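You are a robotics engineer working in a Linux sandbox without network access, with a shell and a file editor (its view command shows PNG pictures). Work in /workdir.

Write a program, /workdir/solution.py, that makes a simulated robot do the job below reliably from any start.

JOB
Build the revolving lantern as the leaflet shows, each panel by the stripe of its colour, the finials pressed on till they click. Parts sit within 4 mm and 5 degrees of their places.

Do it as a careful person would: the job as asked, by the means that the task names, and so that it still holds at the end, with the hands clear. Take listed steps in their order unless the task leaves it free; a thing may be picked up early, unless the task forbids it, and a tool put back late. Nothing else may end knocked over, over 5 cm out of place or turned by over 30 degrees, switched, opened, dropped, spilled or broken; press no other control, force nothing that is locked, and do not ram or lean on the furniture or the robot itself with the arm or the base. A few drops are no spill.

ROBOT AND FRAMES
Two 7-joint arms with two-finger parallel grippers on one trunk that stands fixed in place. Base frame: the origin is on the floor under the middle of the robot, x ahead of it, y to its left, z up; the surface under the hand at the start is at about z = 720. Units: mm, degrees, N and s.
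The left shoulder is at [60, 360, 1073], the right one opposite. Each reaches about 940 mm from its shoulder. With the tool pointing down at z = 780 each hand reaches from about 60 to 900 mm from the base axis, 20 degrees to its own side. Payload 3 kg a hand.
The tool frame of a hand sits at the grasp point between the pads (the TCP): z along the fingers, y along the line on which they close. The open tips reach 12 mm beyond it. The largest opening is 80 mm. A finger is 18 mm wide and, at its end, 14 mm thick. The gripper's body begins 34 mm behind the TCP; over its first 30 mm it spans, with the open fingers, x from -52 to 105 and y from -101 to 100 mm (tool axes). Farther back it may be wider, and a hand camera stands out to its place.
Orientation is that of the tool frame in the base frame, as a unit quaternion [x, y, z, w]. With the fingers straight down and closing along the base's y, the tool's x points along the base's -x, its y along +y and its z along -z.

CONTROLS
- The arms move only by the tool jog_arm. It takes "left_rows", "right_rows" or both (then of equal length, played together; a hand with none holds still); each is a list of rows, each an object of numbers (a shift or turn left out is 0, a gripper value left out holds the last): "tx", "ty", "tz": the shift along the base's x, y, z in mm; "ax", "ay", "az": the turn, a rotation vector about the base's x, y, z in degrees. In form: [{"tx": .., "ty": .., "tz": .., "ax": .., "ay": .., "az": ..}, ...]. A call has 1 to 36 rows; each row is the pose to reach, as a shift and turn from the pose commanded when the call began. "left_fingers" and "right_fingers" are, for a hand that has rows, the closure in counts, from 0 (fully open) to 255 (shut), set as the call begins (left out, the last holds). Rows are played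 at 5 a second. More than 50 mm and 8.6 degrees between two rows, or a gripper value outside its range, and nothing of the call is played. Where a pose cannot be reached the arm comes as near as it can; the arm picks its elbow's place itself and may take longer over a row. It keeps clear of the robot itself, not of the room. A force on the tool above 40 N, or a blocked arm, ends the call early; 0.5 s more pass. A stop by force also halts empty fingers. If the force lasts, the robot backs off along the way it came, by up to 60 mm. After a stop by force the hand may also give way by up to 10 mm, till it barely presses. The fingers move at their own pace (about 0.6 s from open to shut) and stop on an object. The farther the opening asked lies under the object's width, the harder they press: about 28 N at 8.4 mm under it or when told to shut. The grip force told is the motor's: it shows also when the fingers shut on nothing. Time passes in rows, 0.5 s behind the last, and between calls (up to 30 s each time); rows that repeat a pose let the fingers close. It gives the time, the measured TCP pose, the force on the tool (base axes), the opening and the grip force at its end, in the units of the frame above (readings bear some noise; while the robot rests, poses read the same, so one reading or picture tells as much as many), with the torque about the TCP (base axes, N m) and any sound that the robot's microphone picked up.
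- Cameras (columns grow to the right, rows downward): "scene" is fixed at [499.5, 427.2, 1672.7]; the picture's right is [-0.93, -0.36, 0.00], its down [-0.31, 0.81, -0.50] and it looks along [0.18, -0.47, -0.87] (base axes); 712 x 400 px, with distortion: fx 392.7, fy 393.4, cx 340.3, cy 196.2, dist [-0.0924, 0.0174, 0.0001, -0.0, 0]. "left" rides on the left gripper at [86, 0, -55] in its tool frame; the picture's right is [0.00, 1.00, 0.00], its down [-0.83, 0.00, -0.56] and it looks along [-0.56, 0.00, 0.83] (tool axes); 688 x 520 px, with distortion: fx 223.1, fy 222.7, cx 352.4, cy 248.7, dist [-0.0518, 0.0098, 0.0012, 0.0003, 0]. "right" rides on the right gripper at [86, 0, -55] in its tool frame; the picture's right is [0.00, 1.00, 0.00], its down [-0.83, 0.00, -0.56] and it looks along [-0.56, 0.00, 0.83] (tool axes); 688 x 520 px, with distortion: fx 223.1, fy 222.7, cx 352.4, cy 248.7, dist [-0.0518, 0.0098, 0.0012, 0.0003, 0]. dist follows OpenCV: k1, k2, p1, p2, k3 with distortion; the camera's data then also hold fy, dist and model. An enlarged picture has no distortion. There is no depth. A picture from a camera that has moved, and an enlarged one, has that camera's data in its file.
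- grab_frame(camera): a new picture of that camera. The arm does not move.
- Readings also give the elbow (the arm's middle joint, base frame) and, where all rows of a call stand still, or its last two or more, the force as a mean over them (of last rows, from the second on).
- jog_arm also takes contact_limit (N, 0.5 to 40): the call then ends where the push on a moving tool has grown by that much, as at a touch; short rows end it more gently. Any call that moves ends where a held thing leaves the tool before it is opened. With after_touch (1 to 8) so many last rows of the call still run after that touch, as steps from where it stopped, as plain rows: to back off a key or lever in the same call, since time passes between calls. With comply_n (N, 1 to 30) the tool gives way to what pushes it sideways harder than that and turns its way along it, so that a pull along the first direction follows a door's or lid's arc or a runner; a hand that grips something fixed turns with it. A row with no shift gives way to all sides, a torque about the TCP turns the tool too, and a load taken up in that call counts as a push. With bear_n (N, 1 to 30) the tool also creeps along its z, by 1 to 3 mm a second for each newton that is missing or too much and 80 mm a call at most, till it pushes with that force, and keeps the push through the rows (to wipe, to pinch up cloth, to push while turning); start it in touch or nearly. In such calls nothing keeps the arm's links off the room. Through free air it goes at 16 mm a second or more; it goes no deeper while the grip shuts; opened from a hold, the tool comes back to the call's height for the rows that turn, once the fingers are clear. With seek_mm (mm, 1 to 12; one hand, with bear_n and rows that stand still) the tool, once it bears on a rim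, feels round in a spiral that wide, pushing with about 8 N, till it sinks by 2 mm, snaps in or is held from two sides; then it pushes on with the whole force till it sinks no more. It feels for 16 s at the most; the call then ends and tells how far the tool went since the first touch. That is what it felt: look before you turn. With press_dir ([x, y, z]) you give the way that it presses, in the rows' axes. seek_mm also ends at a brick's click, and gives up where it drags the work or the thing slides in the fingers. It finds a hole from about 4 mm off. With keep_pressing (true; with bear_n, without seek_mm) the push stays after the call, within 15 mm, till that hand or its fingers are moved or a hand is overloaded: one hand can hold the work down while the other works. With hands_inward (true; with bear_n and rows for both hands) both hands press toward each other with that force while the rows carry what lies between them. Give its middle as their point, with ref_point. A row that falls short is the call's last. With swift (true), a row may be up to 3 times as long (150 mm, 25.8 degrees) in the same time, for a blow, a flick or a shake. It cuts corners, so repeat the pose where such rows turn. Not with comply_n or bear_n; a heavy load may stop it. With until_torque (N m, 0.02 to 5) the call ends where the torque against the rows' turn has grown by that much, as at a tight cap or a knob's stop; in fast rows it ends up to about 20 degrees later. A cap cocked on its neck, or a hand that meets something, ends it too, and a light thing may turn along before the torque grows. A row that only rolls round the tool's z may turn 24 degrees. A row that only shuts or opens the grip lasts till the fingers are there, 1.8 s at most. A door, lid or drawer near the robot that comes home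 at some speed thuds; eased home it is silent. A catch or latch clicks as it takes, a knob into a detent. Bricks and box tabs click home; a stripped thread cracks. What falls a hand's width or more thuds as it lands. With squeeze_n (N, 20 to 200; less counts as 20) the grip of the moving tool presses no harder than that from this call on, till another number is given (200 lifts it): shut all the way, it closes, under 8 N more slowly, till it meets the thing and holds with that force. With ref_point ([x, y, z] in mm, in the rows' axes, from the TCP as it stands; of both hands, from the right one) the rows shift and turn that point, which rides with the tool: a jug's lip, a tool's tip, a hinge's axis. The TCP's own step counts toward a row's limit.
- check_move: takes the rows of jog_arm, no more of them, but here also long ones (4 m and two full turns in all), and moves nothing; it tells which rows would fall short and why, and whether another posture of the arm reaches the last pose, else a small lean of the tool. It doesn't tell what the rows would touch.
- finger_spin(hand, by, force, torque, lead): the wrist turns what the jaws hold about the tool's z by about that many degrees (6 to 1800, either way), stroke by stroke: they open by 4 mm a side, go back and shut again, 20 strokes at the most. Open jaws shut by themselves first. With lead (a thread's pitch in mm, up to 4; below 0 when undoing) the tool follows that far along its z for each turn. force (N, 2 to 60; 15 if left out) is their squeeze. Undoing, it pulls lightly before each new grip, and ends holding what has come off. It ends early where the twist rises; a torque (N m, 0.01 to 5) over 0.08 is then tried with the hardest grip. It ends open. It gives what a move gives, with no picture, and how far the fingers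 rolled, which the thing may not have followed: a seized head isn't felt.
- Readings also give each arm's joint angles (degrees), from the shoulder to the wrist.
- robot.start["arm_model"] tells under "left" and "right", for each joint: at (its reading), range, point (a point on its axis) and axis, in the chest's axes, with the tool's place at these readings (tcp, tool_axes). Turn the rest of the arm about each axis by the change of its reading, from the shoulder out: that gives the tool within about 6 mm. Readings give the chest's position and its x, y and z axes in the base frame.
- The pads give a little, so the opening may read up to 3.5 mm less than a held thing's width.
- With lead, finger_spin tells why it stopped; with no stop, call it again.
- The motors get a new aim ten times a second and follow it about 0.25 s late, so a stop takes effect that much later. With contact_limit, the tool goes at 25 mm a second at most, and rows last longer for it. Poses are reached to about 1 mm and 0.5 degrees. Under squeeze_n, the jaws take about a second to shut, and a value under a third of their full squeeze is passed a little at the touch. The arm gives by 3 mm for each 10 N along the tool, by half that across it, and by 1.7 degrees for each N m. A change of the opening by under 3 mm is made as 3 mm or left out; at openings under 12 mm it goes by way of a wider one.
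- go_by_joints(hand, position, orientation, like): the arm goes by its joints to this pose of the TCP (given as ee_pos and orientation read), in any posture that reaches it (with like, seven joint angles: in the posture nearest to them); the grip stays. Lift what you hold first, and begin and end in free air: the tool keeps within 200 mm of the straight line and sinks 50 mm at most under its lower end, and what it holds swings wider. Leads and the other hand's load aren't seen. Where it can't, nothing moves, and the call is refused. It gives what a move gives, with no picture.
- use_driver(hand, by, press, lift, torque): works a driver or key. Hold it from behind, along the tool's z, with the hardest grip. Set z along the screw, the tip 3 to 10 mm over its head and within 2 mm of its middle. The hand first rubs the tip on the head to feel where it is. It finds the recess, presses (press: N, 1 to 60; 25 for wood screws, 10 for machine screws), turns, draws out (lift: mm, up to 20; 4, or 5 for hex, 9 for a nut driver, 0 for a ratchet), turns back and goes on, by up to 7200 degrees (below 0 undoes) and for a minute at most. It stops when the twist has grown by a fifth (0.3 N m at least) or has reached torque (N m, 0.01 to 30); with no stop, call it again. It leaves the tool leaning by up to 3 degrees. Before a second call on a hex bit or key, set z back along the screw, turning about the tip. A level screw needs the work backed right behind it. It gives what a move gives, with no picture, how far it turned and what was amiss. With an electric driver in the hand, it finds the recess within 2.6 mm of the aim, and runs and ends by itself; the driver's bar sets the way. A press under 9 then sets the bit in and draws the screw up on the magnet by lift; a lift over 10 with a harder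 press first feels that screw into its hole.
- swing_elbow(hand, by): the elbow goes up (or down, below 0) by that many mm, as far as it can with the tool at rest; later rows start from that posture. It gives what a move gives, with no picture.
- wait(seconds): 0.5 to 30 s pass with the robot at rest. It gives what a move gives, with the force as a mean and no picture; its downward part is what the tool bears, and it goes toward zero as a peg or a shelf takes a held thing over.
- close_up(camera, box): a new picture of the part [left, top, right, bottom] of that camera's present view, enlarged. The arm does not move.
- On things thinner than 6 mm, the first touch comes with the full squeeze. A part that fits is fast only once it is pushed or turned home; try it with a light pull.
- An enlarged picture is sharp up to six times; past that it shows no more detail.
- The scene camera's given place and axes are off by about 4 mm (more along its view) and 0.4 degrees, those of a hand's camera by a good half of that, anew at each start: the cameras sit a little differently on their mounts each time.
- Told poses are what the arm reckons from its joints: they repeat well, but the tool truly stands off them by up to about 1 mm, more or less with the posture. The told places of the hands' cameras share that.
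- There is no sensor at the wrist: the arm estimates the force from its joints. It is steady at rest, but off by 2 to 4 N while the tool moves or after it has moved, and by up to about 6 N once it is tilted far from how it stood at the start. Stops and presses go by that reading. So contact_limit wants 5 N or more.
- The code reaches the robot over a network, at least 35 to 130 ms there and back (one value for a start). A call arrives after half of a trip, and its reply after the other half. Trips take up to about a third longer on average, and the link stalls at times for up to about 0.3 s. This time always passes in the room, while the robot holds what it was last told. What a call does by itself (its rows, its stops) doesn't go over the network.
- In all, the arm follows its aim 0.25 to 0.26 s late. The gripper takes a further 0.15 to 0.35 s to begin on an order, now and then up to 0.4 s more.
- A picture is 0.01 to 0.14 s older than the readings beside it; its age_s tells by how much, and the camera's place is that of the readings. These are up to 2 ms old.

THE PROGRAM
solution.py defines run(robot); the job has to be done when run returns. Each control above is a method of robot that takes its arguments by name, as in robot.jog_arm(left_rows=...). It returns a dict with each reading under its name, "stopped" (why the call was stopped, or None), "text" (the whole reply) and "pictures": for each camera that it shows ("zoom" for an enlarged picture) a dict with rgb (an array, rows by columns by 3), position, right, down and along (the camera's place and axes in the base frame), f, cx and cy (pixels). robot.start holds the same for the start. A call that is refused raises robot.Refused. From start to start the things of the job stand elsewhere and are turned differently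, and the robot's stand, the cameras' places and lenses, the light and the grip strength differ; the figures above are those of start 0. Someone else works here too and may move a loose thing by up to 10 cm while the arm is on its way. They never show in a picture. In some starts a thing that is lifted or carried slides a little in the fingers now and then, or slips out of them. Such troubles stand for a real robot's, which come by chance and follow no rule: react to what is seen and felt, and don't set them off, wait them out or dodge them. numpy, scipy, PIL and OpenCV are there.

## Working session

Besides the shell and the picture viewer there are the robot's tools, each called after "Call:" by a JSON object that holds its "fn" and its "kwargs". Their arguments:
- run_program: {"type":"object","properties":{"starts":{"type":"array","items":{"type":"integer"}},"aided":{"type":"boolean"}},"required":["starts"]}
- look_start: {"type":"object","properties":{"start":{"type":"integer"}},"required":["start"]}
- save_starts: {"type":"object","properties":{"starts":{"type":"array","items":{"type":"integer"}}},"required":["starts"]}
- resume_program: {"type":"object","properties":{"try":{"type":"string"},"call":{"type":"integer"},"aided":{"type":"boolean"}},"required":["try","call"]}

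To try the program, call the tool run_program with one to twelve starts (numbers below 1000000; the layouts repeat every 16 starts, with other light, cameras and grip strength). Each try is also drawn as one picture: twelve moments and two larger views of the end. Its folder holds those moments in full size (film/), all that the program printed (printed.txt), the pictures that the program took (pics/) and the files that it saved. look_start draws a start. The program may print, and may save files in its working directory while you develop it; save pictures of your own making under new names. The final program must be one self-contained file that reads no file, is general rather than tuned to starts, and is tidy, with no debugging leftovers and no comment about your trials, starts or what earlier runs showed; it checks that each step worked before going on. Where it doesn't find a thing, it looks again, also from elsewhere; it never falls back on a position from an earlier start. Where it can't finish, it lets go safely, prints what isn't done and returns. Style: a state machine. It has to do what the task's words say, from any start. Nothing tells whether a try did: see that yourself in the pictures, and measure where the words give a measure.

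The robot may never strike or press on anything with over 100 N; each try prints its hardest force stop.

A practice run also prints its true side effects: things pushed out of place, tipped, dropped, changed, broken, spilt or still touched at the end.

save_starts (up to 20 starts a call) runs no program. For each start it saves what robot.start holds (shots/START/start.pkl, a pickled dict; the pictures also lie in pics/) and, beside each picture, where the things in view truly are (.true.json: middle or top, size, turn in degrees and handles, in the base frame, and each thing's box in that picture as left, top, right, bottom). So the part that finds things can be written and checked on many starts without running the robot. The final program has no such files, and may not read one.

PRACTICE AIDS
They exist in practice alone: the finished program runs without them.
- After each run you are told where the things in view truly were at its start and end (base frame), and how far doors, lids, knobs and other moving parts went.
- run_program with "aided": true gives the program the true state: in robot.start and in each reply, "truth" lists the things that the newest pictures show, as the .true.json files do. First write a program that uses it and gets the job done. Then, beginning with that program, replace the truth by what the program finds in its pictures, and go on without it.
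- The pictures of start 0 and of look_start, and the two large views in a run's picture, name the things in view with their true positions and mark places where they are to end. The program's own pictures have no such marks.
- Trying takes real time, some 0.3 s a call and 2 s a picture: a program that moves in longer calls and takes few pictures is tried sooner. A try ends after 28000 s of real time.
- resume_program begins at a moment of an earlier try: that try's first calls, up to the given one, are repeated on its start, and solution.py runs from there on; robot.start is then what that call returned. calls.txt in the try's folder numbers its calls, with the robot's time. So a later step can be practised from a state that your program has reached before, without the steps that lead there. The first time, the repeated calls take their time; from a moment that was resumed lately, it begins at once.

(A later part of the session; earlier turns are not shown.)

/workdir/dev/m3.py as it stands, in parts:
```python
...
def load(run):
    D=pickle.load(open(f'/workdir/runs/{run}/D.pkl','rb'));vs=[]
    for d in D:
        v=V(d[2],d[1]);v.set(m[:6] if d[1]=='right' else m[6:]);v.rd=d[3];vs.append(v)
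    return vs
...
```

```bash
cd /workdir; ls; ls dev src runs; cat src/a_geometry.py; cat src/b_arm.py
```

```text
a.png
b.png
dev
ls_truth.py
m0.png
m1.png
pics
runs
shots
solution.py
src
start0
dev:
e1.py
e2.py
e3.py
e4.py
e5.py
f1.py
k1.py
lib0.py
m1.py
m2.py
m3.py
meas.py
mont.py
mount0.npy
showD.py

runs:
002_start0
003_start0
004_start0
005_start0
006_start15
007_start0
008_start0

src:
a_geometry.py
b_arm.py
"""Builds the revolving lantern of the leaflet with two arms and their hand cameras."""
import itertools
import math

import cv2
import numpy as np
from scipy.spatial.transform import Rotation

# ----------------------------------------------------------------------------------------------
# Geometry. Lengths are in mm, angles in degrees, poses are 4 x 4 matrices.
# ----------------------------------------------------------------------------------------------
UP = np.array([0.0, 0.0, 1.0])
TOOL_DOWN = np.diag([-1.0, 1.0, -1.0])


def turn(vector):
    """The rotation matrix of a rotation vector."""
    return cv2.Rodrigues(np.radians(np.asarray(vector, float)))[0]


def turn_vector(matrix):
    return np.degrees(Rotation.from_matrix(matrix).as_rotvec())


def pose(position=(0, 0, 0), rotation=None):
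    result = np.eye(4)
    result[:3, 3] = position
    if rotation is not None:
        result[:3, :3] = rotation
    return result


def flat_pose(x, y, z, yaw=0.0):
    return pose((x, y, z), turn((0, 0, yaw)))


def inverse(frame):
    return pose(-frame[:3, :3].T @ frame[:3, 3], frame[:3, :3].T)


def apply(frame, points):
    return np.asarray(points, float) @ frame[:3, :3].T + frame[:3, 3]


def shifted(frame, by):
    return pose(frame[:3, 3] + by, frame[:3, :3])


def between(start, end, share):
    spin = turn_vector(end[:3, :3] @ start[:3, :3].T)
    return pose(start[:3, 3] + share * (end[:3, 3] - start[:3, 3]),
                turn(share * spin) @ start[:3, :3])


def distance(a, b):
    return float(np.linalg.norm(a[:3, 3] - b[:3, 3]))


def angle_between(a, b):
    return float(np.linalg.norm(turn_vector(a[:3, :3] @ b[:3, :3].T)))


def unit(vector):
    return np.asarray(vector, float) / (np.linalg.norm(vector) + 1e-12)


def heading(vector):
    return math.degrees(math.atan2(vector[1], vector[0]))


def yaw_of(frame):
    return heading(frame[:3, 0])


def tilt_of(frame):
    return math.degrees(math.acos(np.clip(frame[2, 2], -1, 1)))


def wrapped(angle, period=360.0):
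    return (angle + period / 2) % period - period / 2


def aligning(a, b):
    """The shortest rotation that takes the direction a to the direction b."""
    axis, cosine = np.cross(a, b), float(np.dot(a, b))
    if np.linalg.norm(axis) < 1e-9:
        return np.eye(3) if cosine > 0 else turn(180 * unit(np.cross(a, (0.6, 0.8, 0.1))))
    return turn(unit(axis) * math.degrees(math.atan2(np.linalg.norm(axis), cosine)))


def tool_rotation(towards, lean, spin=0.0, roll=0.0):
    """A tool that leans from straight down towards a heading.

    With spin 0 its camera is under it, with spin 180 on top; roll tips the closing line."""
    return (turn((0, 0, towards)) @ turn((roll, 0, 0)) @ turn((0, -lean, 0))
            @ turn((0, 0, spin)) @ TOOL_DOWN)


class Solid:
    """A box or an upright cylinder in the frame of the thing that it belongs to."""

    def __init__(self, frame, half, is_round=False):
        self.frame, self.half, self.is_round = frame, np.asarray(half, float), is_round
        self.reach = float(np.linalg.norm(self.half))

    def moved(self, frame):
        return Solid(frame @ self.frame, self.half, self.is_round)

    def gap(self, points):
        """The signed distance of each point from the surface."""
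        local = (points - self.frame[:3, 3]) @ self.frame[:3, :3]
        if self.is_round:
            over = np.stack([np.hypot(local[:, 0], local[:, 1]) - self.half[0],
                             np.abs(local[:, 2]) - self.half[2]], 1)
        else:
            over = np.abs(local) - self.half
        return np.sqrt((np.maximum(over, 0) ** 2).sum(1)) + np.minimum(over.max(1), 0)

    def hides(self, eye, points, grown=0.0):
        """Which of the points lie behind this solid as seen from the eye."""
        start = (eye - self.frame[:3, 3]) @ self.frame[:3, :3]
        way = (points - eye) @ self.frame[:3, :3]
        way = np.where(np.abs(way) < 1e-9, 1e-9, way)
        half = self.half + grown
        one, other = (-half - start) / way, (half - start) / way
        enter, leave = np.minimum(one, other).max(1), np.maximum(one, other).min(1)
        if self.is_round:
            square = (way[:, :2] ** 2).sum(1)
            middle = -(way[:, :2] @ start[:2]) / square
            spread = middle ** 2 - (start[:2] @ start[:2] - half[0] ** 2) / square
            spread = np.sqrt(np.maximum(spread, 0))
            enter, leave = np.maximum(enter, middle - spread), np.minimum(leave, middle + spread)
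        return (enter < leave) & (enter < 1) & (leave > 0)

    def skin(self, spacing):
        """Points on the surface, at most the spacing apart."""
        def ticks(half):
            return np.linspace(-half, half, math.ceil(2 * half / spacing) + 1)

        if self.is_round:
            radius, points = self.half[0], []
            rings = [(radius, z) for z in ticks(self.half[2])]
            rings += [(r, side * self.half[2]) for side in (-1, 1)
                      for r in np.arange(radius - spacing, 0, -spacing)]
            for r, z in rings:
                angles = np.linspace(0, 2 * np.pi, max(6, math.ceil(6.3 * r / spacing)), False)
                points.append(np.c_[r * np.cos(angles), r * np.sin(angles), z + 0 * angles])
            return apply(self.frame, np.vstack(points))
        grid = np.stack(np.meshgrid(*[ticks(half) for half in self.half]), -1).reshape(-1, 3)
        return apply(self.frame, grid[(np.abs(grid) > self.half - 1e-6).any(1)])


def box(x, y, z):
    """A box from the ranges that it spans."""
    spans = np.array([x, y, z], float)
    return Solid(pose(spans.mean(1)), np.abs(spans[:, 1] - spans[:, 0]) / 2)


def cylinder(radius, z):
    return Solid(pose((0, 0, (z[0] + z[1]) / 2)), (radius, radius, abs(z[1] - z[0]) / 2), True)


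def least_gap(points, solids, radii=0.0):
    """The least distance between the balls around the points and the solids."""
    low, high = points.min(0), points.max(0)
    margin, least = np.max(radii) + 40.0, 40.0
    for solid in solids:
        middle = solid.frame[:3, 3]
        extent = np.abs(solid.frame[:3, :3]) @ solid.half + margin
        if (middle + extent > low).all() and (middle - extent < high).all():
            least = min(least, float((solid.gap(points) - radii).min()))
    return least


# ----------------------------------------------------------------------------------------------
# The shape and the kinematics of an arm.
# ----------------------------------------------------------------------------------------------
FINGER_TIP = 12.0          # how far the pads reach beyond the TCP
PAD_MIDDLE = 3.0           # where the middle of the pads lies along the tool
WRIST_BACK = 207.0         # from the TCP back to the level of the wrist
WRIST_ASIDE = 88.0         # from the tool's axis to the middle of the wrist
WRIST_REACH = 715.0        # from the shoulder to the wrist, a little short of full stretch
PALM = [box((-17, 17), (-98, 98), (-44, -34)), box((-23, 23), (-101, 101), (-68, -42)),
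        box((-29, 29), (-104, 101), (-100, -68)), box((-52, -28), (-14, 14), (-83, -41)),
        box((28, 55), (-7, 7), (-96, -70)), box((55, 75), (-7, 7), (-84, -58)),
        cylinder(45, (-160, -106)), box((-36, 36), (20, 88), (-148, -106)),
        box((-12, 12), (-106, -30), (-116, -100))]
CAMERA_BODY = box((72, 107), (-21, 21), (-77, -38))
PALM_SKIN = np.vstack([solid.skin(9.0) for solid in PALM + [CAMERA_BODY]])
PALM_SKIN = PALM_SKIN[np.min([solid.gap(PALM_SKIN) for solid in PALM], 0) > -1.0]


def finger_solids(opening):
    """Both fingers in the tool frame, at an opening."""
    sections = [(9, (0, 14), (-6, 8)), (7, (0, 14), (8, FINGER_TIP)), (9.5, (7, 20), (-15, -6)),
                (10, (11, 26), (-34, -15))]
    return [box((-half, half), side * (opening / 2 + np.array(y)), z)
            for side in (-1, 1) for half, y, z in sections]


FINGER_SKIN = np.vstack([solid.skin(5.0) for solid in finger_solids(0.2)])


def finger_skin(opening):
    return FINGER_SKIN + np.outer(np.sign(FINGER_SKIN[:, 1]), (0, opening / 2, 0))


class Kinematics:
    """Joint angles to poses and back, for many postures at once."""

    def __init__(self, start, hand):
        model = start["arm_model"][hand]
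        chest = pose(start["chest position"], np.array(start["chest axes"], float).T)
        self.zero = np.array(model["at"], float)
        self.limits = np.array(model["range"], float)
        self.points = apply(chest, model["point"])
        self.axes = np.array([chest[:3, :3] @ unit(axis) for axis in model["axis"]])
        axes = Rotation.from_matrix(np.array(model["tool_axes"], float).T).as_matrix()
        self.tool = chest @ pose(model["tcp"], axes)
        self.shoulder = self.points[1]
        self.side = math.copysign(1.0, self.shoulder[1])
        self.crosses = np.array([np.cross(np.eye(3), axis) for axis in self.axes])

    def forward(self, joints):
        """Tool poses, and a point on and the direction of each joint's axis."""
        angles = np.radians(np.atleast_2d(joints) - self.zero)
        rotation, shift = np.tile(np.eye(3), (len(angles), 1, 1)), np.zeros((len(angles), 3))
        points, axes = [], []
        for i, cross in enumerate(self.crosses):
            points.append(rotation @ self.points[i] + shift)
            axes.append(rotation @ self.axes[i])
            angle = angles[:, i, None, None]
            rotation = rotation @ (np.eye(3) + np.sin(angle) * cross
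                                   + (1 - np.cos(angle)) * (cross @ cross))
            shift = points[-1] - rotation @ self.points[i]
        moved = np.tile(np.eye(4), (len(angles), 1, 1))
        moved[:, :3, :3], moved[:, :3, 3] = rotation, shift
        return moved @ self.tool, np.stack(points, 1), np.stack(axes, 1)

    def slack(self, tool):
        """How much farther the arm could stretch at a tool pose, at best."""
        way = tool[:3, 3] - WRIST_BACK * tool[:3, 2] - self.shoulder
        along = float(way @ tool[:3, 2])
        across = math.sqrt(max(way @ way - along ** 2, 0.0))
        return WRIST_REACH - math.hypot(along, across - WRIST_ASIDE)

    def solve(self, targets, seeds, rounds=40, settle=0.0):
        """Joints for each target from its seed, and whether the target is reached.

        With settle, the spare joint motion leads the elbow up and away from the joints' ends."""
        joints, scale = np.array(seeds, float), 300.0
        low, high = self.limits[:, 0] + 4, self.limits[:, 1] - 4
        low[3] = 33.0
        for count in range(rounds + 1):
            tools, points, axes = self.forward(joints)
            twist = Rotation.from_matrix(targets[:, :3, :3] @ tools[:, :3, :3].transpose(0, 2, 1),
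                                         assume_valid=True).as_rotvec()
            error = np.c_[(targets[:, :3, 3] - tools[:, :3, 3]) / scale, twist]
            size = np.linalg.norm(error, axis=1)
            if count == rounds or (not settle and size.max() < 5e-4):
                return joints, size < 4e-3
            jacobian = np.concatenate(
                [np.cross(axes, tools[:, None, :3, 3] - points) / scale, axes], 2)
            pull = np.zeros_like(joints)
            if settle and count < rounds - 8:
                pull = -settle * ((joints - (low + high) / 2) / (high - low) * 2) ** 5
                pull[:, 2] -= 0.3 * settle * np.radians(joints[:, 2])
            error *= np.minimum(1, 0.5 / (size + 1e-9))[:, None]
            error -= np.einsum("nji,nj->ni", jacobian, pull)
            gram = jacobian.transpose(0, 2, 1) @ jacobian + 1e-3 * np.eye(6)
            step = (jacobian @ np.linalg.solve(gram, error[..., None]))[..., 0] + pull
            step *= np.minimum(1, 0.5 / (np.abs(step).max(1) + 1e-9))[:, None]
            joints = np.clip(joints + np.degrees(step), low, high)

    def postures(self, target, near=None):
        """The distinct comfortable postures that reach a tool pose."""
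        swing = -self.side * heading(target[:3, 3] - self.shoulder)
        seeds = [(swing, 40, 0, 85, wrist, bend, last) for last in (-150, -45, 60)
                 for wrist, bend in ((0, 45), (80, 40), (-80, 40), (0, -10))]
        seeds = ([] if near is None else [near]) + seeds
        joints, reached = self.solve(np.tile(target, (len(seeds), 1, 1)), seeds, settle=0.6)
        found = []
        for posture in joints[reached]:
            upright = abs(posture[2]) < 75 and posture[1] > -45
            if upright and all(np.abs(posture - other).max() > 25 for other in found):
                found.append(posture)
        return found

    def follow(self, joints, waypoints):
        """The postures along straight moves through the waypoints, or None if out of reach."""
        path, start = [np.array(joints, float)], self.forward(joints)[0][0]
        for end in waypoints:
            steps = max(1, math.ceil(max(distance(start, end) / 30, angle_between(start, end) / 8)))
            for step in range(1, steps + 1):
                joints, reached = self.solve(between(start, end, step / steps)[None], path[-1:], 12)
                if not reached[0] or np.abs(joints[0] - path[-1]).max() > 30:
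                    return None
                path.append(joints[0])
            start = end

    def balls(self, joints):
        """Balls that cover the arm from the elbow to the hand: their middles and radii."""
        tools, points, axes = self.forward(joints)
        wrist, elbow, across = points[:, 4], points[:, 3], -axes[:, 5]
        back = axes[:, 4] * np.sign(((elbow - wrist) * axes[:, 4]).sum(1))[:, None]
        along = tools[:, :3, 2]
        neck = tools[:, :3, 3] - WRIST_BACK * along
        rods = [(neck - 50 * along, neck + 50 * along, 47, 5), (neck - 8 * across, wrist, 50, 4),
                (wrist - 8 * across, wrist + 80 * across, 52, 4),
                (wrist + 90 * across + 50 * back, wrist + 70 * across + 160 * back, 42, 4),
                (wrist + 40 * across + 190 * back, wrist + 240 * back, 58, 2),
                (wrist + 290 * back, elbow, 75, 3)]
        middles = [a + (b - a) * share for a, b, _, count in rods
                   for share in np.linspace(0, 1, count)]
        radii = [radius for _, _, radius, count in rods for _ in range(count)]
        return np.stack(middles, 1), np.array(radii, float)
```

```bash
cd /workdir; cat dev/f1.py; cat dev/lib0.py; cat dev/meas.py
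```

```text
import pickle,json,glob,time,sys
exec(open('/workdir/src/a_geometry.py').read()+open('/workdir/src/b_arm.py').read())
np.set_printoptions(suppress=True,precision=0,linewidth=200)
print(len(PALM_SKIN),len(FINGER_SKIN))
def truth(s):
    T={}
    for f in glob.glob(f'/workdir/shots/{s}/pics/*.true.json'):
        for t in json.load(open(f))['things']: T[(t['name'],tuple(t['centre']))]=t
    return list(T.values())
for s in range(16):
    st=pickle.load(open(f'/workdir/shots/{s}/start.pkl','rb'));K=Kinematics(st,'right');T=truth(s)
    cr=[t for t in T if 'crown' in t['name']][0]['centre'];B=np.array([cr[0],cr[1]-270,0])
    sol=[box((-80,80),(-80,80),(732,760)).moved(pose(B)),box((-205,120),(-420,420),(700,732)).moved(pose(B))]
    for t in T:
        if 'panel' in t['name']:
            c=t['centre'];sol+=[box((-4.5,4.5),(-52,52),(732,850)).moved(pose((c[0],c[1],0))),box((-11,11),(-40,40),(732,751)).moved(pose((c[0],c[1],0)))]
    for t in T:
        if t['tilt']>5 or not('tea' in t['name'] or 'carou' in t['name']):continue
        c=np.array(t['centre']);z0=t['foot_top_z'][0]
        modes=[('body',14,44),('flame',29,20)] if 'tea' in t['name'] else [('knob',66,26)]
        for name,h,op in modes:
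          for rolls in ((0,),(-20,-10,10,20)):
            best=[];t0=time.time()
            for lean in range(0,61,5):
                for to in range(-180,180,10):
                    for sp in(0,180):
                      for roll in rolls:
                        R=tool_rotation(to,lean,sp,roll);tool=pose(np.r_[c[:2],z0+h]-R[:,2]*3,R)
                        if K.slack(tool)<0: continue
                        g=min(least_gap(apply(tool,PALM_SKIN),sol)-2,least_gap(apply(tool,finger_skin(op)),sol)+4)
                        if g>0:best.append((g,lean,to,sp,roll,tool))
            best.sort(key=lambda b:-min(b[0],12)+b[1]*.05);out=None
            for b in best[:30]:
                for q in K.postures(b[5]):
                    m,r=K.balls(q);g=least_gap(m[0],sol,r)
                    if g>3: out=(round(b[0],1),b[1:5],round(g),q);break
                if out:break
            print(s,t['name'][-9:],(c-B)[:2],name,len(best),out,'%.1fs'%(time.time()-t0),flush=True)
            if out and out[0]>4:break
          if out and out[0]>4 and rolls==(0,):break
import math, time, pickle, os
import numpy as np, cv2
from scipy.spatial.transform import Rotation as Rot
def rv(v): return Rot.from_rotvec(np.radians(np.asarray(v,float))).as_matrix()
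DOWN=np.diag([-1.,1,-1])
def ori(yaw=0,pitch=0,spin=0):
    "tool leaning by pitch toward heading yaw, spun about its own z"
    return rv([0,0,yaw])@rv([0,-pitch,0])@rv([0,0,spin])@DOWN
class Bot:
    def __init__(s,robot):
        s.r=robot; s.last=robot.start; s.cmd={}
        for h in('left','right'): s.cmd[h]=s.pose(h)
    def pose(s,h):
        return np.array(s.last[h+'_ee_pos'],float),Rot.from_quat(s.last[h+'_orientation']).as_matrix()
    def call(s,name,**k):
        t=time.time()
        r=getattr(s.r,name)(**k)
        if 'time_s' in r and 'left_ee_pos' in r: s.last=r
        s.dt=time.time()-t
        return r
    def move(s,h,p,R=None,step=40,astep=8,hold=0,**k):
        p0,R0=s.cmd[h]; p=np.array(p,float)
        if R is None:R=R0
        w=np.degrees(Rot.from_matrix(R@R0.T).as_rotvec()); d=p-p0
        n=max(1,math.ceil(np.linalg.norm(d)/step),math.ceil(np.linalg.norm(w)/astep))
        n=min(n,36-hold)
        rows=[dict(zip(('tx','ty','tz','ax','ay','az'),map(float,np.r_[d,w]*min(1,(i+1)/n)))) for i in range(n+hold)]
        if 'fingers' in k: k[h+'_fingers']=k.pop('fingers')
        r=s.call('jog_arm',**{h+'_rows':rows},**k)
        s.cmd[h]=(p,R)
        if r['stopped']: s.cmd[h]=s.pose(h)
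        return r
    def show(s,h,tag=''):
        r=s.last;p,R=s.pose(h)
        print(tag,'t',r['time_s'],p,np.degrees(Rot.from_matrix(R@s.cmd[h][1].T).as_rotvec()).round(2),'err',(p-s.cmd[h][0]).round(1),'F',r[h+'_ft_force'],r[h+'_ft_torque'],'w',r[h+'_gripper_width'],r[h+'_gripper_force'],'q',r[h+'_joint angles'],r['stopped'],'dt %.2f'%s.dt)
def project(c,P):
    P=np.atleast_2d(P)-c['position']
    z=P@c['along'];x=P@c['right']/z;y=P@c['down']/z
    if 'dist' in c:
        k1,k2,p1,p2,k3=c['dist'];r2=x*x+y*y;g=1+k1*r2+k2*r2**2+k3*r2**3
        x,y=x*g+2*p1*x*y+p2*(r2+2*x*x),y*g+p1*(r2+2*y*y)+2*p2*x*y
    return np.c_[c['cx']+c['f']*x,c['cy']+c.get('fy',c['f'])*y]
def zoom_at(b,cam,c,P,half):
    u,v=project(c,P)[0]; H,W=c['rgb'].shape[:2]
    return b.call('close_up',camera=cam,box=[int(max(0,u-half)),int(max(0,v-half*H/W)),int(min(W,u+half)),int(min(H,v+half*H/W))])['pictures']['zoom']
def shot(b,D,h,P,half,tag):
    if h=='scene': c=b.r.start['pictures'][h]; f=c['f']
    else:
        c=dict(b.r.start['pictures'][h]); p,R=b.pose(h); f=223
        c['position']=p+R@[85.5,.9,-54.1]; c['right']=R@[0,1,0]; c['along']=R@[-0.5622,0,0.827]; c['down']=np.cross(c['along'],c['right'])
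    d=np.linalg.norm(np.array(P)-c['position'])
    z=zoom_at(b,h,c,P,max(58,half*f/d))
    D.append((tag,h,z,{k:v for k,v in b.last.items() if k not in('pictures','text')})); pickle.dump(D,open('D.pkl','wb'))
np.set_printoptions(suppress=True,precision=2,linewidth=200)
import sys,pickle,numpy as np,cv2
sys.path.insert(0,'/workdir/dev')
from lib0 import rv,Rot
from scipy.ndimage import map_coordinates
np.set_printoptions(suppress=True,precision=3,linewidth=200)
class V:
    def __init__(s,c,h):
        s.c=c;s.h=h;s.p0=np.array(c['position'],float);A=np.array([c['right'],c['down'],c['along']],float).T
        u,_,vt=np.linalg.svd(A);s.A0=u@vt
        s.img=cv2.GaussianBlur(np.sqrt(c['rgb'].astype(np.float32)/255),(0,0),1.0); s.set(np.zeros(6))
    def set(s,m):
        s.p=s.p0+s.A0@m[:3]; s.A=s.A0@rv(m[3:])
    def proj(s,P):
        q=(np.atleast_2d(P)-s.p)@s.A; c=s.c
        return np.c_[c['cx']+c['f']*q[:,0]/q[:,2],c['cy']+c['f']*q[:,1]/q[:,2]]
    def ray(s,u,v):
        c=s.c;return s.A@np.array([(u-c['cx'])/c['f'],(v-c['cy'])/c['f'],1])
    def plane(s,u,v,val,ax=2):
        d=s.ray(u,v);return s.p+d*(val-s.p[ax])/d[ax]
    def edges(s,P,T,rng):
        uv=s.proj(P);t=s.proj(P+T*.1)-uv;t/=np.linalg.norm(t,axis=1)[:,None]+1e-12;n=np.c_[-t[:,1],t[:,0]]
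        o=np.arange(-rng-1,rng+1.01,.5)
        g=0
        for a in(-2,0,2):
            q=uv[:,None]+n[:,None]*o[None,:,None]+t[:,None]*a
            g=g+cv2.remap(s.img,q[...,0].astype(np.float32),q[...,1].astype(np.float32),cv2.INTER_LINEAR,borderMode=cv2.BORDER_REPLICATE)/3
        d=np.linalg.norm(g[:,2:]-g[:,:-2],axis=2);o=o[1:-1]
        k=np.clip(np.argmax(d,1),1,len(o)-2);i=np.arange(len(k))
        a,b,c=d[i,k-1],d[i,k],d[i,k+1];off=o[k]+.5*np.clip(.5*(a-c)/(a-2*b+c-1e-9),-1,1)
        H,W=s.img.shape[:2]
        ok=(uv[:,0]>rng+2)&(uv[:,0]<W-rng-3)&(uv[:,1]>rng+2)&(uv[:,1]<H-rng-3)&(b>.012)
        return uv+n*off[:,None],n,ok
def seg(a,b,n=10,m=.08):
    a=np.array(a,float);b=np.array(b,float);t=np.linspace(m,1-m,n)[:,None]
    return np.c_[a+(b-a)*t,np.tile((b-a)/np.linalg.norm(b-a),(n,1))]
def rect(cx,cy,hx,hy,z,n=8):
    C=[(cx-hx,cy-hy,z),(cx+hx,cy-hy,z),(cx+hx,cy+hy,z),(cx-hx,cy+hy,z)]
    return np.vstack([seg(C[i],C[(i+1)%4],n,.15) for i in range(4)])
def circ(cx,cy,r,z,n=24):
    a=np.arange(n)*2*np.pi/n
    return np.c_[cx+r*np.cos(a),cy+r*np.sin(a),z+0*a,-np.sin(a),np.cos(a),0*a]
def fit(fn,th,views,sig,rngs=(12,8,5,3,2,2),verbose=True):
    th=np.array(th,float);t0=th.copy();sig=np.array(sig,float)
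    for rng in rngs:
        M=[]
        for v in views:
            E=fn(th,v);M.append(v.edges(E[:,:3],E[:,3:],rng))
        def res(t):
            return np.concatenate([((v.proj(fn(t,v)[:,:3])-q)*n).sum(1)[ok] for v,(q,n,ok) in zip(views,M)])
        for it in range(3):
            r=res(th);J=np.array([(res(th+1e-3*e)-r)/1e-3 for e in np.eye(len(th))]).T
            w=1/(1+(r/(rng/5))**2)**2*4
            th=th-np.linalg.solve(J.T@(J*w[:,None])+np.diag(1/sig**2),J.T@(w*r)+(th-t0)/sig**2)
        r=res(th)
        if verbose:print(rng,len(r),np.median(abs(r)).round(3))
    return th
def draw(v,E,col=(0,255,0),img=None):
    img=v.c['rgb'].copy() if img is None else img
    for u,w in v.proj(E[:,:3]):
        if abs(u)<5000 and abs(w)<5000: cv2.circle(img,(int(u*16),int(w*16)),16,col,-1,cv2.LINE_AA,4)
    return img
def save(ims,out,cols=2):
    W=np.zeros((520*((len(ims)+cols-1)//cols),688*cols,3),np.uint8)
    for k,i in enumerate(ims): W[(k//cols)*520:(k//cols)*520+i.shape[0],(k%cols)*688:(k%cols)*688+i.shape[1]]=i[:520,:688]
    cv2.imwrite(out,W[...,::-1])
```

View /workdir/start0/pics/000_scene.png

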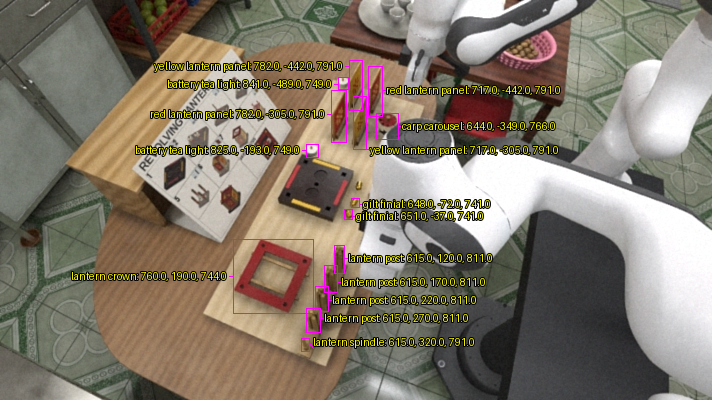

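```bash
cd /workdir; python - <<'E'
import re
s=open('src/b_arm.py').read()
s=s.replace("""            twist = Rotation.from_matrix(targets[:, :3, :3] @ tools[:, :3, :3].transpose(0, 2, 1),
                                         assume_valid=True).as_rotvec()
""","""            twist = targets[:, :3, :3] @ tools[:, :3, :3].transpose(0, 2, 1)
            twist = Rotation.from_matrix(twist).as_rotvec()
""")
open('src/b_arm.py','w').write(s)
E
timeout 560 python dev/f1.py
```

```text
1982 504
0 tea light [  81. -409.] body 8 (3.7, (0, -40, 180, 0), 31, array([ -11.,   77.,    4.,   41.,   -4.,   62., -148.])) 0.5s
0 tea light [  81. -409.] body 10 (4.2, (10, 120, 0, -10), 28, array([ -15.,   76.,    5.,   44.,   10.,   60., -139.])) 2.1s
0 tea light [  81. -409.] flame 8 (3.7, (0, -40, 180, 0), 40, array([ -11.,   74.,    4.,   44.,   -4.,   62., -148.])) 0.5s
0 tea light [  81. -409.] flame 27 (9.4, (35, 100, 0, -20), 40, array([ -21.,   80.,   10.,   39.,   33.,   68., -140.])) 2.1s
0 tea light [  65. -113.] body 70 (9.0, (0, -110, 0, 0), 40, array([ 27.,  77., -30.,  48.,  34.,  62., 112.])) 0.5s
0  carousel [-116. -269.] knob 202 (14.5, (0, -180, 180, 0), 40, array([  7.,  31.,  -6., 119.,   6.,  30.,  -3.])) 0.8s
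1 tea light [   4. -135.] body 11 (5.8, (10, -110, 0, 0), 37, array([ 27.,  75., -35.,  53.,  29.,  64., 110.])) 0.7s
1  carousel [-196. -165.] knob 876 (38.0, (0, -180, 0, 0), 40, array([ -17.,   31.,   22.,  124.,  -23.,   29., -158.])) 0.4s
2 tea light [-166. -312.] body 573 (9.0, (0, -180, 0, 0), 40, array([ -17.,   37.,   20.,  125.,  -32.,   23., -150.])) 0.7s
2  carousel [-125. -148.] knob 454 (25.8, (0, -180, 180, 0), 40, array([ 29.,  36.,  -7., 111.,   7.,  34.,  17.])) 0.6s
3 tea light [  76. -180.] body 0 None 0.3s
3 tea light [  76. -180.] body 0 None 1.5s
3 tea light [  76. -180.] flame 0 None 0.3s
3 tea light [  76. -180.] flame 0 None 1.5s
3 tea light [ 105. -402.] body 0 None 0.2s
3 tea light [ 105. -402.] body 0 None 0.7s
3 tea light [ 105. -402.] flame 0 None 0.2s
3 tea light [ 105. -402.] flame 0 None 0.8s
3  carousel [-175. -377.] knob 779 (18.5, (0, -180, 0, 0), 40, array([ -42.,   37.,   32.,  118.,  -33.,   35., -167.])) 0.4s
4 tea light [  72. -241.] body 0 None 0.7s
4 tea light [  72. -241.] body 0 None 2.7s
4 tea light [  72. -241.] flame 0 None 0.6s
4 tea light [  72. -241.] flame 0 None 2.6s
4 tea light [ -64. -446.] body 63 (13.0, (35, 80, 0, 0), 40, array([ -33.,   61.,    4.,   74.,   33.,   63., -131.])) 0.8s
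4  carousel [-133. -162.] knob 452 (31.5, (0, -180, 180, 0), 40, array([  9.,  29.,  -6., 123.,   7.,  28.,  -3.])) 0.6s
5 tea light [-222. -279.] body 196 (12.0, (0, -180, 0, 0), 40, array([ -43.,   41.,   28.,  123.,  -44.,   26., -160.])) 0.5s
5 tea light [  89. -252.] body 0 None 0.3s
5 tea light [  89. -252.] body 0 None 1.3s
5 tea light [  89. -252.] flame 0 None 0.3s
5 tea light [  89. -252.] flame 0 None 1.4s
5  carousel [-110. -385.] knob 254 (12.5, (5, 0, 0, 0), 40, array([-13.,  41.,  -5., 102.,   8.,  33., -24.])) 0.6s
6 tea light [-161. -388.] body 582 (9.0, (0, -180, 180, 0), 40, array([ -8.,  41.,  -6., 111.,   9.,  28., -21.])) 0.6s
6  carousel [  88. -306.] knob 1 (2.8, (15, -10, 0, 0), 40, array([-4., 72., -1., 47., -0., 46.,  5.])) 0.3s
6  carousel [  88. -306.] knob 2 (0.4, (15, 0, 0, -20), 40, array([  0.,  72.,  -6.,  48., -19.,  46.,   9.])) 1.3s
7 tea light [-189.  146.] body 695 (9.0, (0, -180, 0, 0), 40, array([  34.,   48.,    6.,   97.,   -8.,   35., -135.])) 0.4s
7 tea light [  75. -278.] body 3 (0.4, (0, -170, 180, 0), 27, array([  1.,  69.,  -1.,  56.,   1.,  55., -10.])) 0.7s
7 tea light [  75. -278.] body 2 (2.7, (0, -180, 180, -10), 25, array([-2., 70.,  0., 55., 12., 56., -9.])) 2.7s
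7 tea light [  75. -278.] flame 3 (0.4, (0, -170, 180, 0), 39, array([  1.,  67.,  -1.,  57.,   2.,  56., -10.])) 0.7s
7 tea light [  75. -278.] flame 3 (3.5, (5, -180, 180, -10), 40, array([-3., 75.,  2., 42.,  9., 69., -6.])) 2.7s
8 tea light [  83. -140.] body 0 None 0.2s
8 tea light [  83. -140.] body 0 None 0.9s
8 tea light [  83. -140.] flame 0 None 0.2s
8 tea light [  83. -140.] flame 1 (0.0, (20, 20, 180, -10), 24, array([   9.,   79.,   10.,   41.,  -25.,   40., -176.])) 0.9s
8 tea light [-218. -300.] body 130 (8.0, (0, -180, 0, 0), 40, array([ -23.,   38.,   22.,  125.,  -37.,   23., -151.])) 0.5s
8  carousel [-118. -168.] knob 356 (16.5, (0, -180, 180, 0), 40, array([ 20.,  40.,  -6., 103.,   6.,  38.,  10.])) 0.6s
9 tea light [  88. -131.] body 0 None 0.2s
9 tea light [  88. -131.] body 0 None 1.1s
9 tea light [  88. -131.] flame 1 (0.7, (20, 10, 0, 0), 23, array([ 7., 74., -1., 50.,  4., 36., -5.])) 0.2s
9 tea light [  88. -131.] flame 38 (14.1, (5, -90, 0, 20), 33, array([ 20.,  78., -24.,  48.,  21.,  39.,  95.])) 1.1s
9 tea light [-222. -219.] body 196 (12.0, (0, -180, 0, 0), 40, array([ -26.,   38.,   22.,  126.,  -38.,   23., -152.])) 0.5s
9  carousel [  95. -347.] knob 0 None 0.2s
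9  carousel [  95. -347.] knob 0 None 1.1s
10  carousel [-175. -360.] knob 770 (18.5, (0, -180, 0, 0), 40, array([ -59.,   36.,   38.,  123.,  -40.,   34., -172.])) 0.5s
11 tea light [ -63. -122.] body 92 (8.1, (5, -100, 0, 0), 39, array([ 50.,  59., -40.,  95.,  43.,  46.,  92.])) 0.9s
12 tea light [-198.   60.] body 724 (9.0, (0, -180, 0, 0), 40, array([  11.,   36.,   13.,  122.,  -19.,   23., -141.])) 0.4s
12  carousel [  78. -222.] knob 15 (7.0, (0, -180, 180, 0), 40, array([-2., 64., -2., 57.,  2., 59., -4.])) 0.5s
13  carousel [-102. -346.] knob 164 (12.4, (15, -10, 0, 0), 40, array([  7.,  38., -11., 114.,  19.,  15.,  -9.])) 0.7s
14 tea light [ -92. -222.] body 26 (7.1, (20, 0, 0, 0), 40, array([ 10.,  47.,  -9., 109.,  46.,   7., -40.])) 1.0s
14 tea light [-117. -445.] body 145 (12.1, (0, -100, 180, 0), 40, array([ -22.,   52.,   -1.,   90.,    1.,   37., -103.])) 0.7s
15 tea light [-172. -137.] body 649 (9.0, (0, -180, 0, 0), 40, array([  -5.,   42.,   17.,  114.,  -25.,   29., -150.])) 0.6s
15 tea light [  40. -453.] body 4 (3.0, (45, 60, 0, 0), 40, array([ -24.,   84.,    9.,   37.,   42.,   60., -105.])) 0.3s
15 tea light [  40. -453.] body 34 (14.0, (30, 90, 0, -20), 40, array([ -22.,   81.,    9.,   41.,   32.,   56., -134.])) 1.6s
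15 tea light [  40. -453.] flame 8 (8.9, (55, 60, 0, 0), 40, array([ -26.,   85.,    9.,   36.,   52.,   65., -111.])) 0.4s
15  carousel [-109. -456.] knob 433 (19.1, (0, -180, 0, 0), 40, array([ -45.,   50.,   33.,   97.,  -37.,   44., -174.])) 0.5s
```

```bash
cd /workdir; cat shots/0/pics/000_scene.true.json | head -c 2500; echo; ls shots/0/pics; cat ls_truth.py; python ls_truth.py 2>/dev/null | head -5
```

```text
{"time_s": 0.0, "things": [{"name": "lantern post", "centre": [615.0, 270.0, 811.0], "size": [19.0, 19.0, 158.0], "yaw": -90.0, "tilt": 0, "foot_top_z": [732.0, 890.0], "box": [306, 308, 320, 332]}, {"name": "red lantern panel", "centre": [782.0, -305.0, 791.0], "size": [104.0, 3.0, 118.0], "yaw": -90.0, "tilt": 2, "foot_top_z": [732.0, 850.0], "box": [331, 90, 346, 142]}, {"name": "lantern post", "centre": [615.0, 220.0, 811.0], "size": [19.0, 19.0, 158.0], "yaw": -90.0, "tilt": 0, "foot_top_z": [732.0, 890.0], "box": [315, 286, 328, 311]}, {"name": "yellow lantern panel", "centre": [717.0, -305.0, 791.0], "size": [104.0, 3.0, 118.0], "yaw": -90.0, "tilt": 2, "foot_top_z": [732.0, 850.0], "box": [353, 96, 366, 149]}, {"name": "lantern post", "centre": [615.0, 170.0, 811.0], "size": [19.0, 19.0, 158.0], "yaw": -90.0, "tilt": 0, "foot_top_z": [732.0, 890.0], "box": [324, 265, 337, 292]}, {"name": "red lantern panel", "centre": [717.0, -442.0, 791.0], "size": [104.0, 3.0, 118.0], "yaw": -90.0, "tilt": 2, "foot_top_z": [732.0, 850.0], "box": [368, 66, 382, 116]}, {"name": "lantern post", "centre": [615.0, 120.0, 811.0], "size": [19.0, 19.0, 158.0], "yaw": -90.0, "tilt": 0, "foot_top_z": [732.0, 890.0], "box": [334, 245, 344, 273]}, {"name": "yellow lantern panel", "centre": [782.0, -442.0, 791.0], "size": [104.0, 3.0, 118.0], "yaw": -90.0, "tilt": 2, "foot_top_z":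 [732.0, 850.0], "box": [349, 60, 362, 110]}, {"name": "battery tea light", "centre": [841.0, -489.0, 749.0], "size": [35.0, 35.0, 34.0], "yaw": 145.0, "tilt": 0, "foot_top_z": [732.0, 766.0], "box": [338, 77, 348, 89]}, {"name": "battery tea light", "centre": [825.0, -193.0, 749.0], "size": [35.0, 35.0, 34.0], "yaw": 1.0, "tilt": 0, "foot_top_z": [732.0, 766.0], "box": [306, 144, 318, 157]}, {"name": "lantern spindle", "centre": [615.0, 320.0, 791.0], "size": [12.0, 12.0, 118.0], "yaw": -90.0, "tilt": 0, "foot_top_z": [732.0, 850.0], "box": [301, 338, 309, 351]}, {"name": "carp carousel", "centre": [644.0, -349.0, 766.0], "size": [57.0, 57.0, 68.0], "yaw": -46.0, "tilt": 0, "foot_top_z": [732.0, 800.0], "box": [376, 113, 398, 139]}, {"name": "lantern crown", "centre": [760.0, 190.0, 744.0], "size": [146.0, 146.0, 8.0], "yaw": -90.0, "tilt": 0, "foot_top_z": [740.0, 748.0], "box": [233, 239, 313, 313]}, {"name": "gilt finial", "centre": [651.0, -37.0, 741.0], "size": [18.0, 18.0, 25.0], "yaw": -137.0, "tilt": 87, "foot_top_z": [728.0, 753.0], "box": [344, 209, 352, 219]}, {"name": "gilt finial", "cen
000_left.json
000_left.png
000_left.true.json
000_right.json
000_right.png
000_right.true.json
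000_scene.json
000_scene.png
000_scene.true.json
import json,glob,pickle
for s in range(16):
    T={}
    for f in glob.glob(f'shots/{s}/pics/*.true.json'):
        for t in json.load(open(f))['things']:
            T[(t['name'],tuple(t['centre']))]=t
    st=pickle.load(open(f'shots/{s}/start.pkl','rb'))
    print('==',s,st['left_ee_pos'],st['right_ee_pos'],st['pictures']['scene']['position'],st['chest position'])
    for k in sorted(T):
        t=T[k]; print('  ',t['name'],t['centre'],t['size'],t['yaw'],t['tilt'],t['foot_top_z'], {a:b for a,b in t.items() if a not in('name','centre','size','yaw','tilt','foot_top_z','box')} or '')
== 0 [512.1, 151.9, 1063.1] [579.2, -315.6, 995.1] [ 499.5  427.2 1672.7] [-0.1, -0.0, 1073.1]
   battery tea light [825.0, -193.0, 749.0] [35.0, 35.0, 34.0] 1.0 0 [732.0, 766.0] 
   battery tea light [841.0, -489.0, 749.0] [35.0, 35.0, 34.0] 145.0 0 [732.0, 766.0] 
   carp carousel [644.0, -349.0, 766.0] [57.0, 57.0, 68.0] -46.0 0 [732.0, 800.0] 
   gilt finial [610.0, -110.0, 744.0] [18.0, 18.0, 25.0] -90.0 0 [732.0, 757.0] 
```

```bash
cd /workdir; cat dev/mont.py dev/showD.py; python dev/mont.py m0.png 3 0.85 shots/{1,3,4,5,6,8,9,11,12,13,14,15}/pics/000_scene.png; python - <<'E'
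import pickle
for r in ('005_start0','007_start0','008_start0','006_start15'):
    D=pickle.load(open(f'/workdir/runs/{r}/D.pkl','rb'));print(r,[(i,d[0],d[1]) for i,d in enumerate(D)])
E
```

```text
import sys
from PIL import Image
def mont(files,out,cols=2,scale=1):
    ims=[Image.open(f).convert('RGB') for f in files]
    w=max(i.width for i in ims);h=max(i.height for i in ims)
    W=Image.new('RGB',(w*cols,h*((len(ims)+cols-1)//cols)))
    for k,i in enumerate(ims): W.paste(i,((k%cols)*w,(k//cols)*h))
    if scale!=1: W=W.resize((int(W.width*scale),int(W.height*scale)),Image.LANCZOS)
    W.save(out)
if __name__=='__main__':
    mont(sys.argv[4:],sys.argv[1],int(sys.argv[2]),float(sys.argv[3]))
import sys,pickle
from PIL import Image
D=pickle.load(open(sys.argv[1],'rb')); idx=[int(a) for a in sys.argv[3:]]
cols=2 if len(idx)<=6 else 3
W=Image.new('RGB',(688*cols,520*((len(idx)+cols-1)//cols)))
for k,i in enumerate(idx): W.paste(Image.fromarray(D[i][2]['rgb']),((k%cols)*688,(k//cols)*520))
W.save(sys.argv[2])
005_start0 [(0, 'base', 'right'), (1, 'base', 'right'), (2, 'base', 'right'), (3, 'base', 'right'), (4, 'base', 'right'), (5, 'base', 'right'), (6, 'base', 'right'), (7, 'carousel', 'right'), (8, 'rack', 'right'), (9, 'rack', 'right'), (10, 'carousel', 'right'), (11, 'finial', 'right'), (12, 'finial', 'right'), (13, 'finial', 'right'), (14, 'base', 'left'), (15, 'base', 'left'), (16, 'base', 'left'), (17, 'base', 'left'), (18, 'crown', 'left'), (19, 'posttop', 'left'), (20, 'spindle', 'left'), (21, 'posttop', 'left'), (22, 'spindle', 'left'), (23, 'rack', 'left')]
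007_start0 [(0, 'base', 'right'), (1, 'post own', 'left'), (2, 'post side', 'right'), (3, 'post foot', 'right')]
008_start0 [(0, 'base', 'right'), (1, 'carousel own', 'right'), (2, 'carousel side', 'left'), (3, 'carousel under', 'left'), (4, 'carousel under', 'left'), (5, 'finial own', 'right'), (6, 'finial side', 'left'), (7, 'finial under', 'left'), (8, 'spindle side', 'right'), (9, 'spindle own', 'left')]
006_start15 [(0, 'side', 'scene'), (1, 'side', 'scene'), (2, 'front', 'scene'), (3, 'front', 'scene'), (4, 'front', 'scene'), (5, 'side', 'left'), (6, 's45', 'left'), (7, 's90', 'left'), (8, 'shut', 'left')]
```

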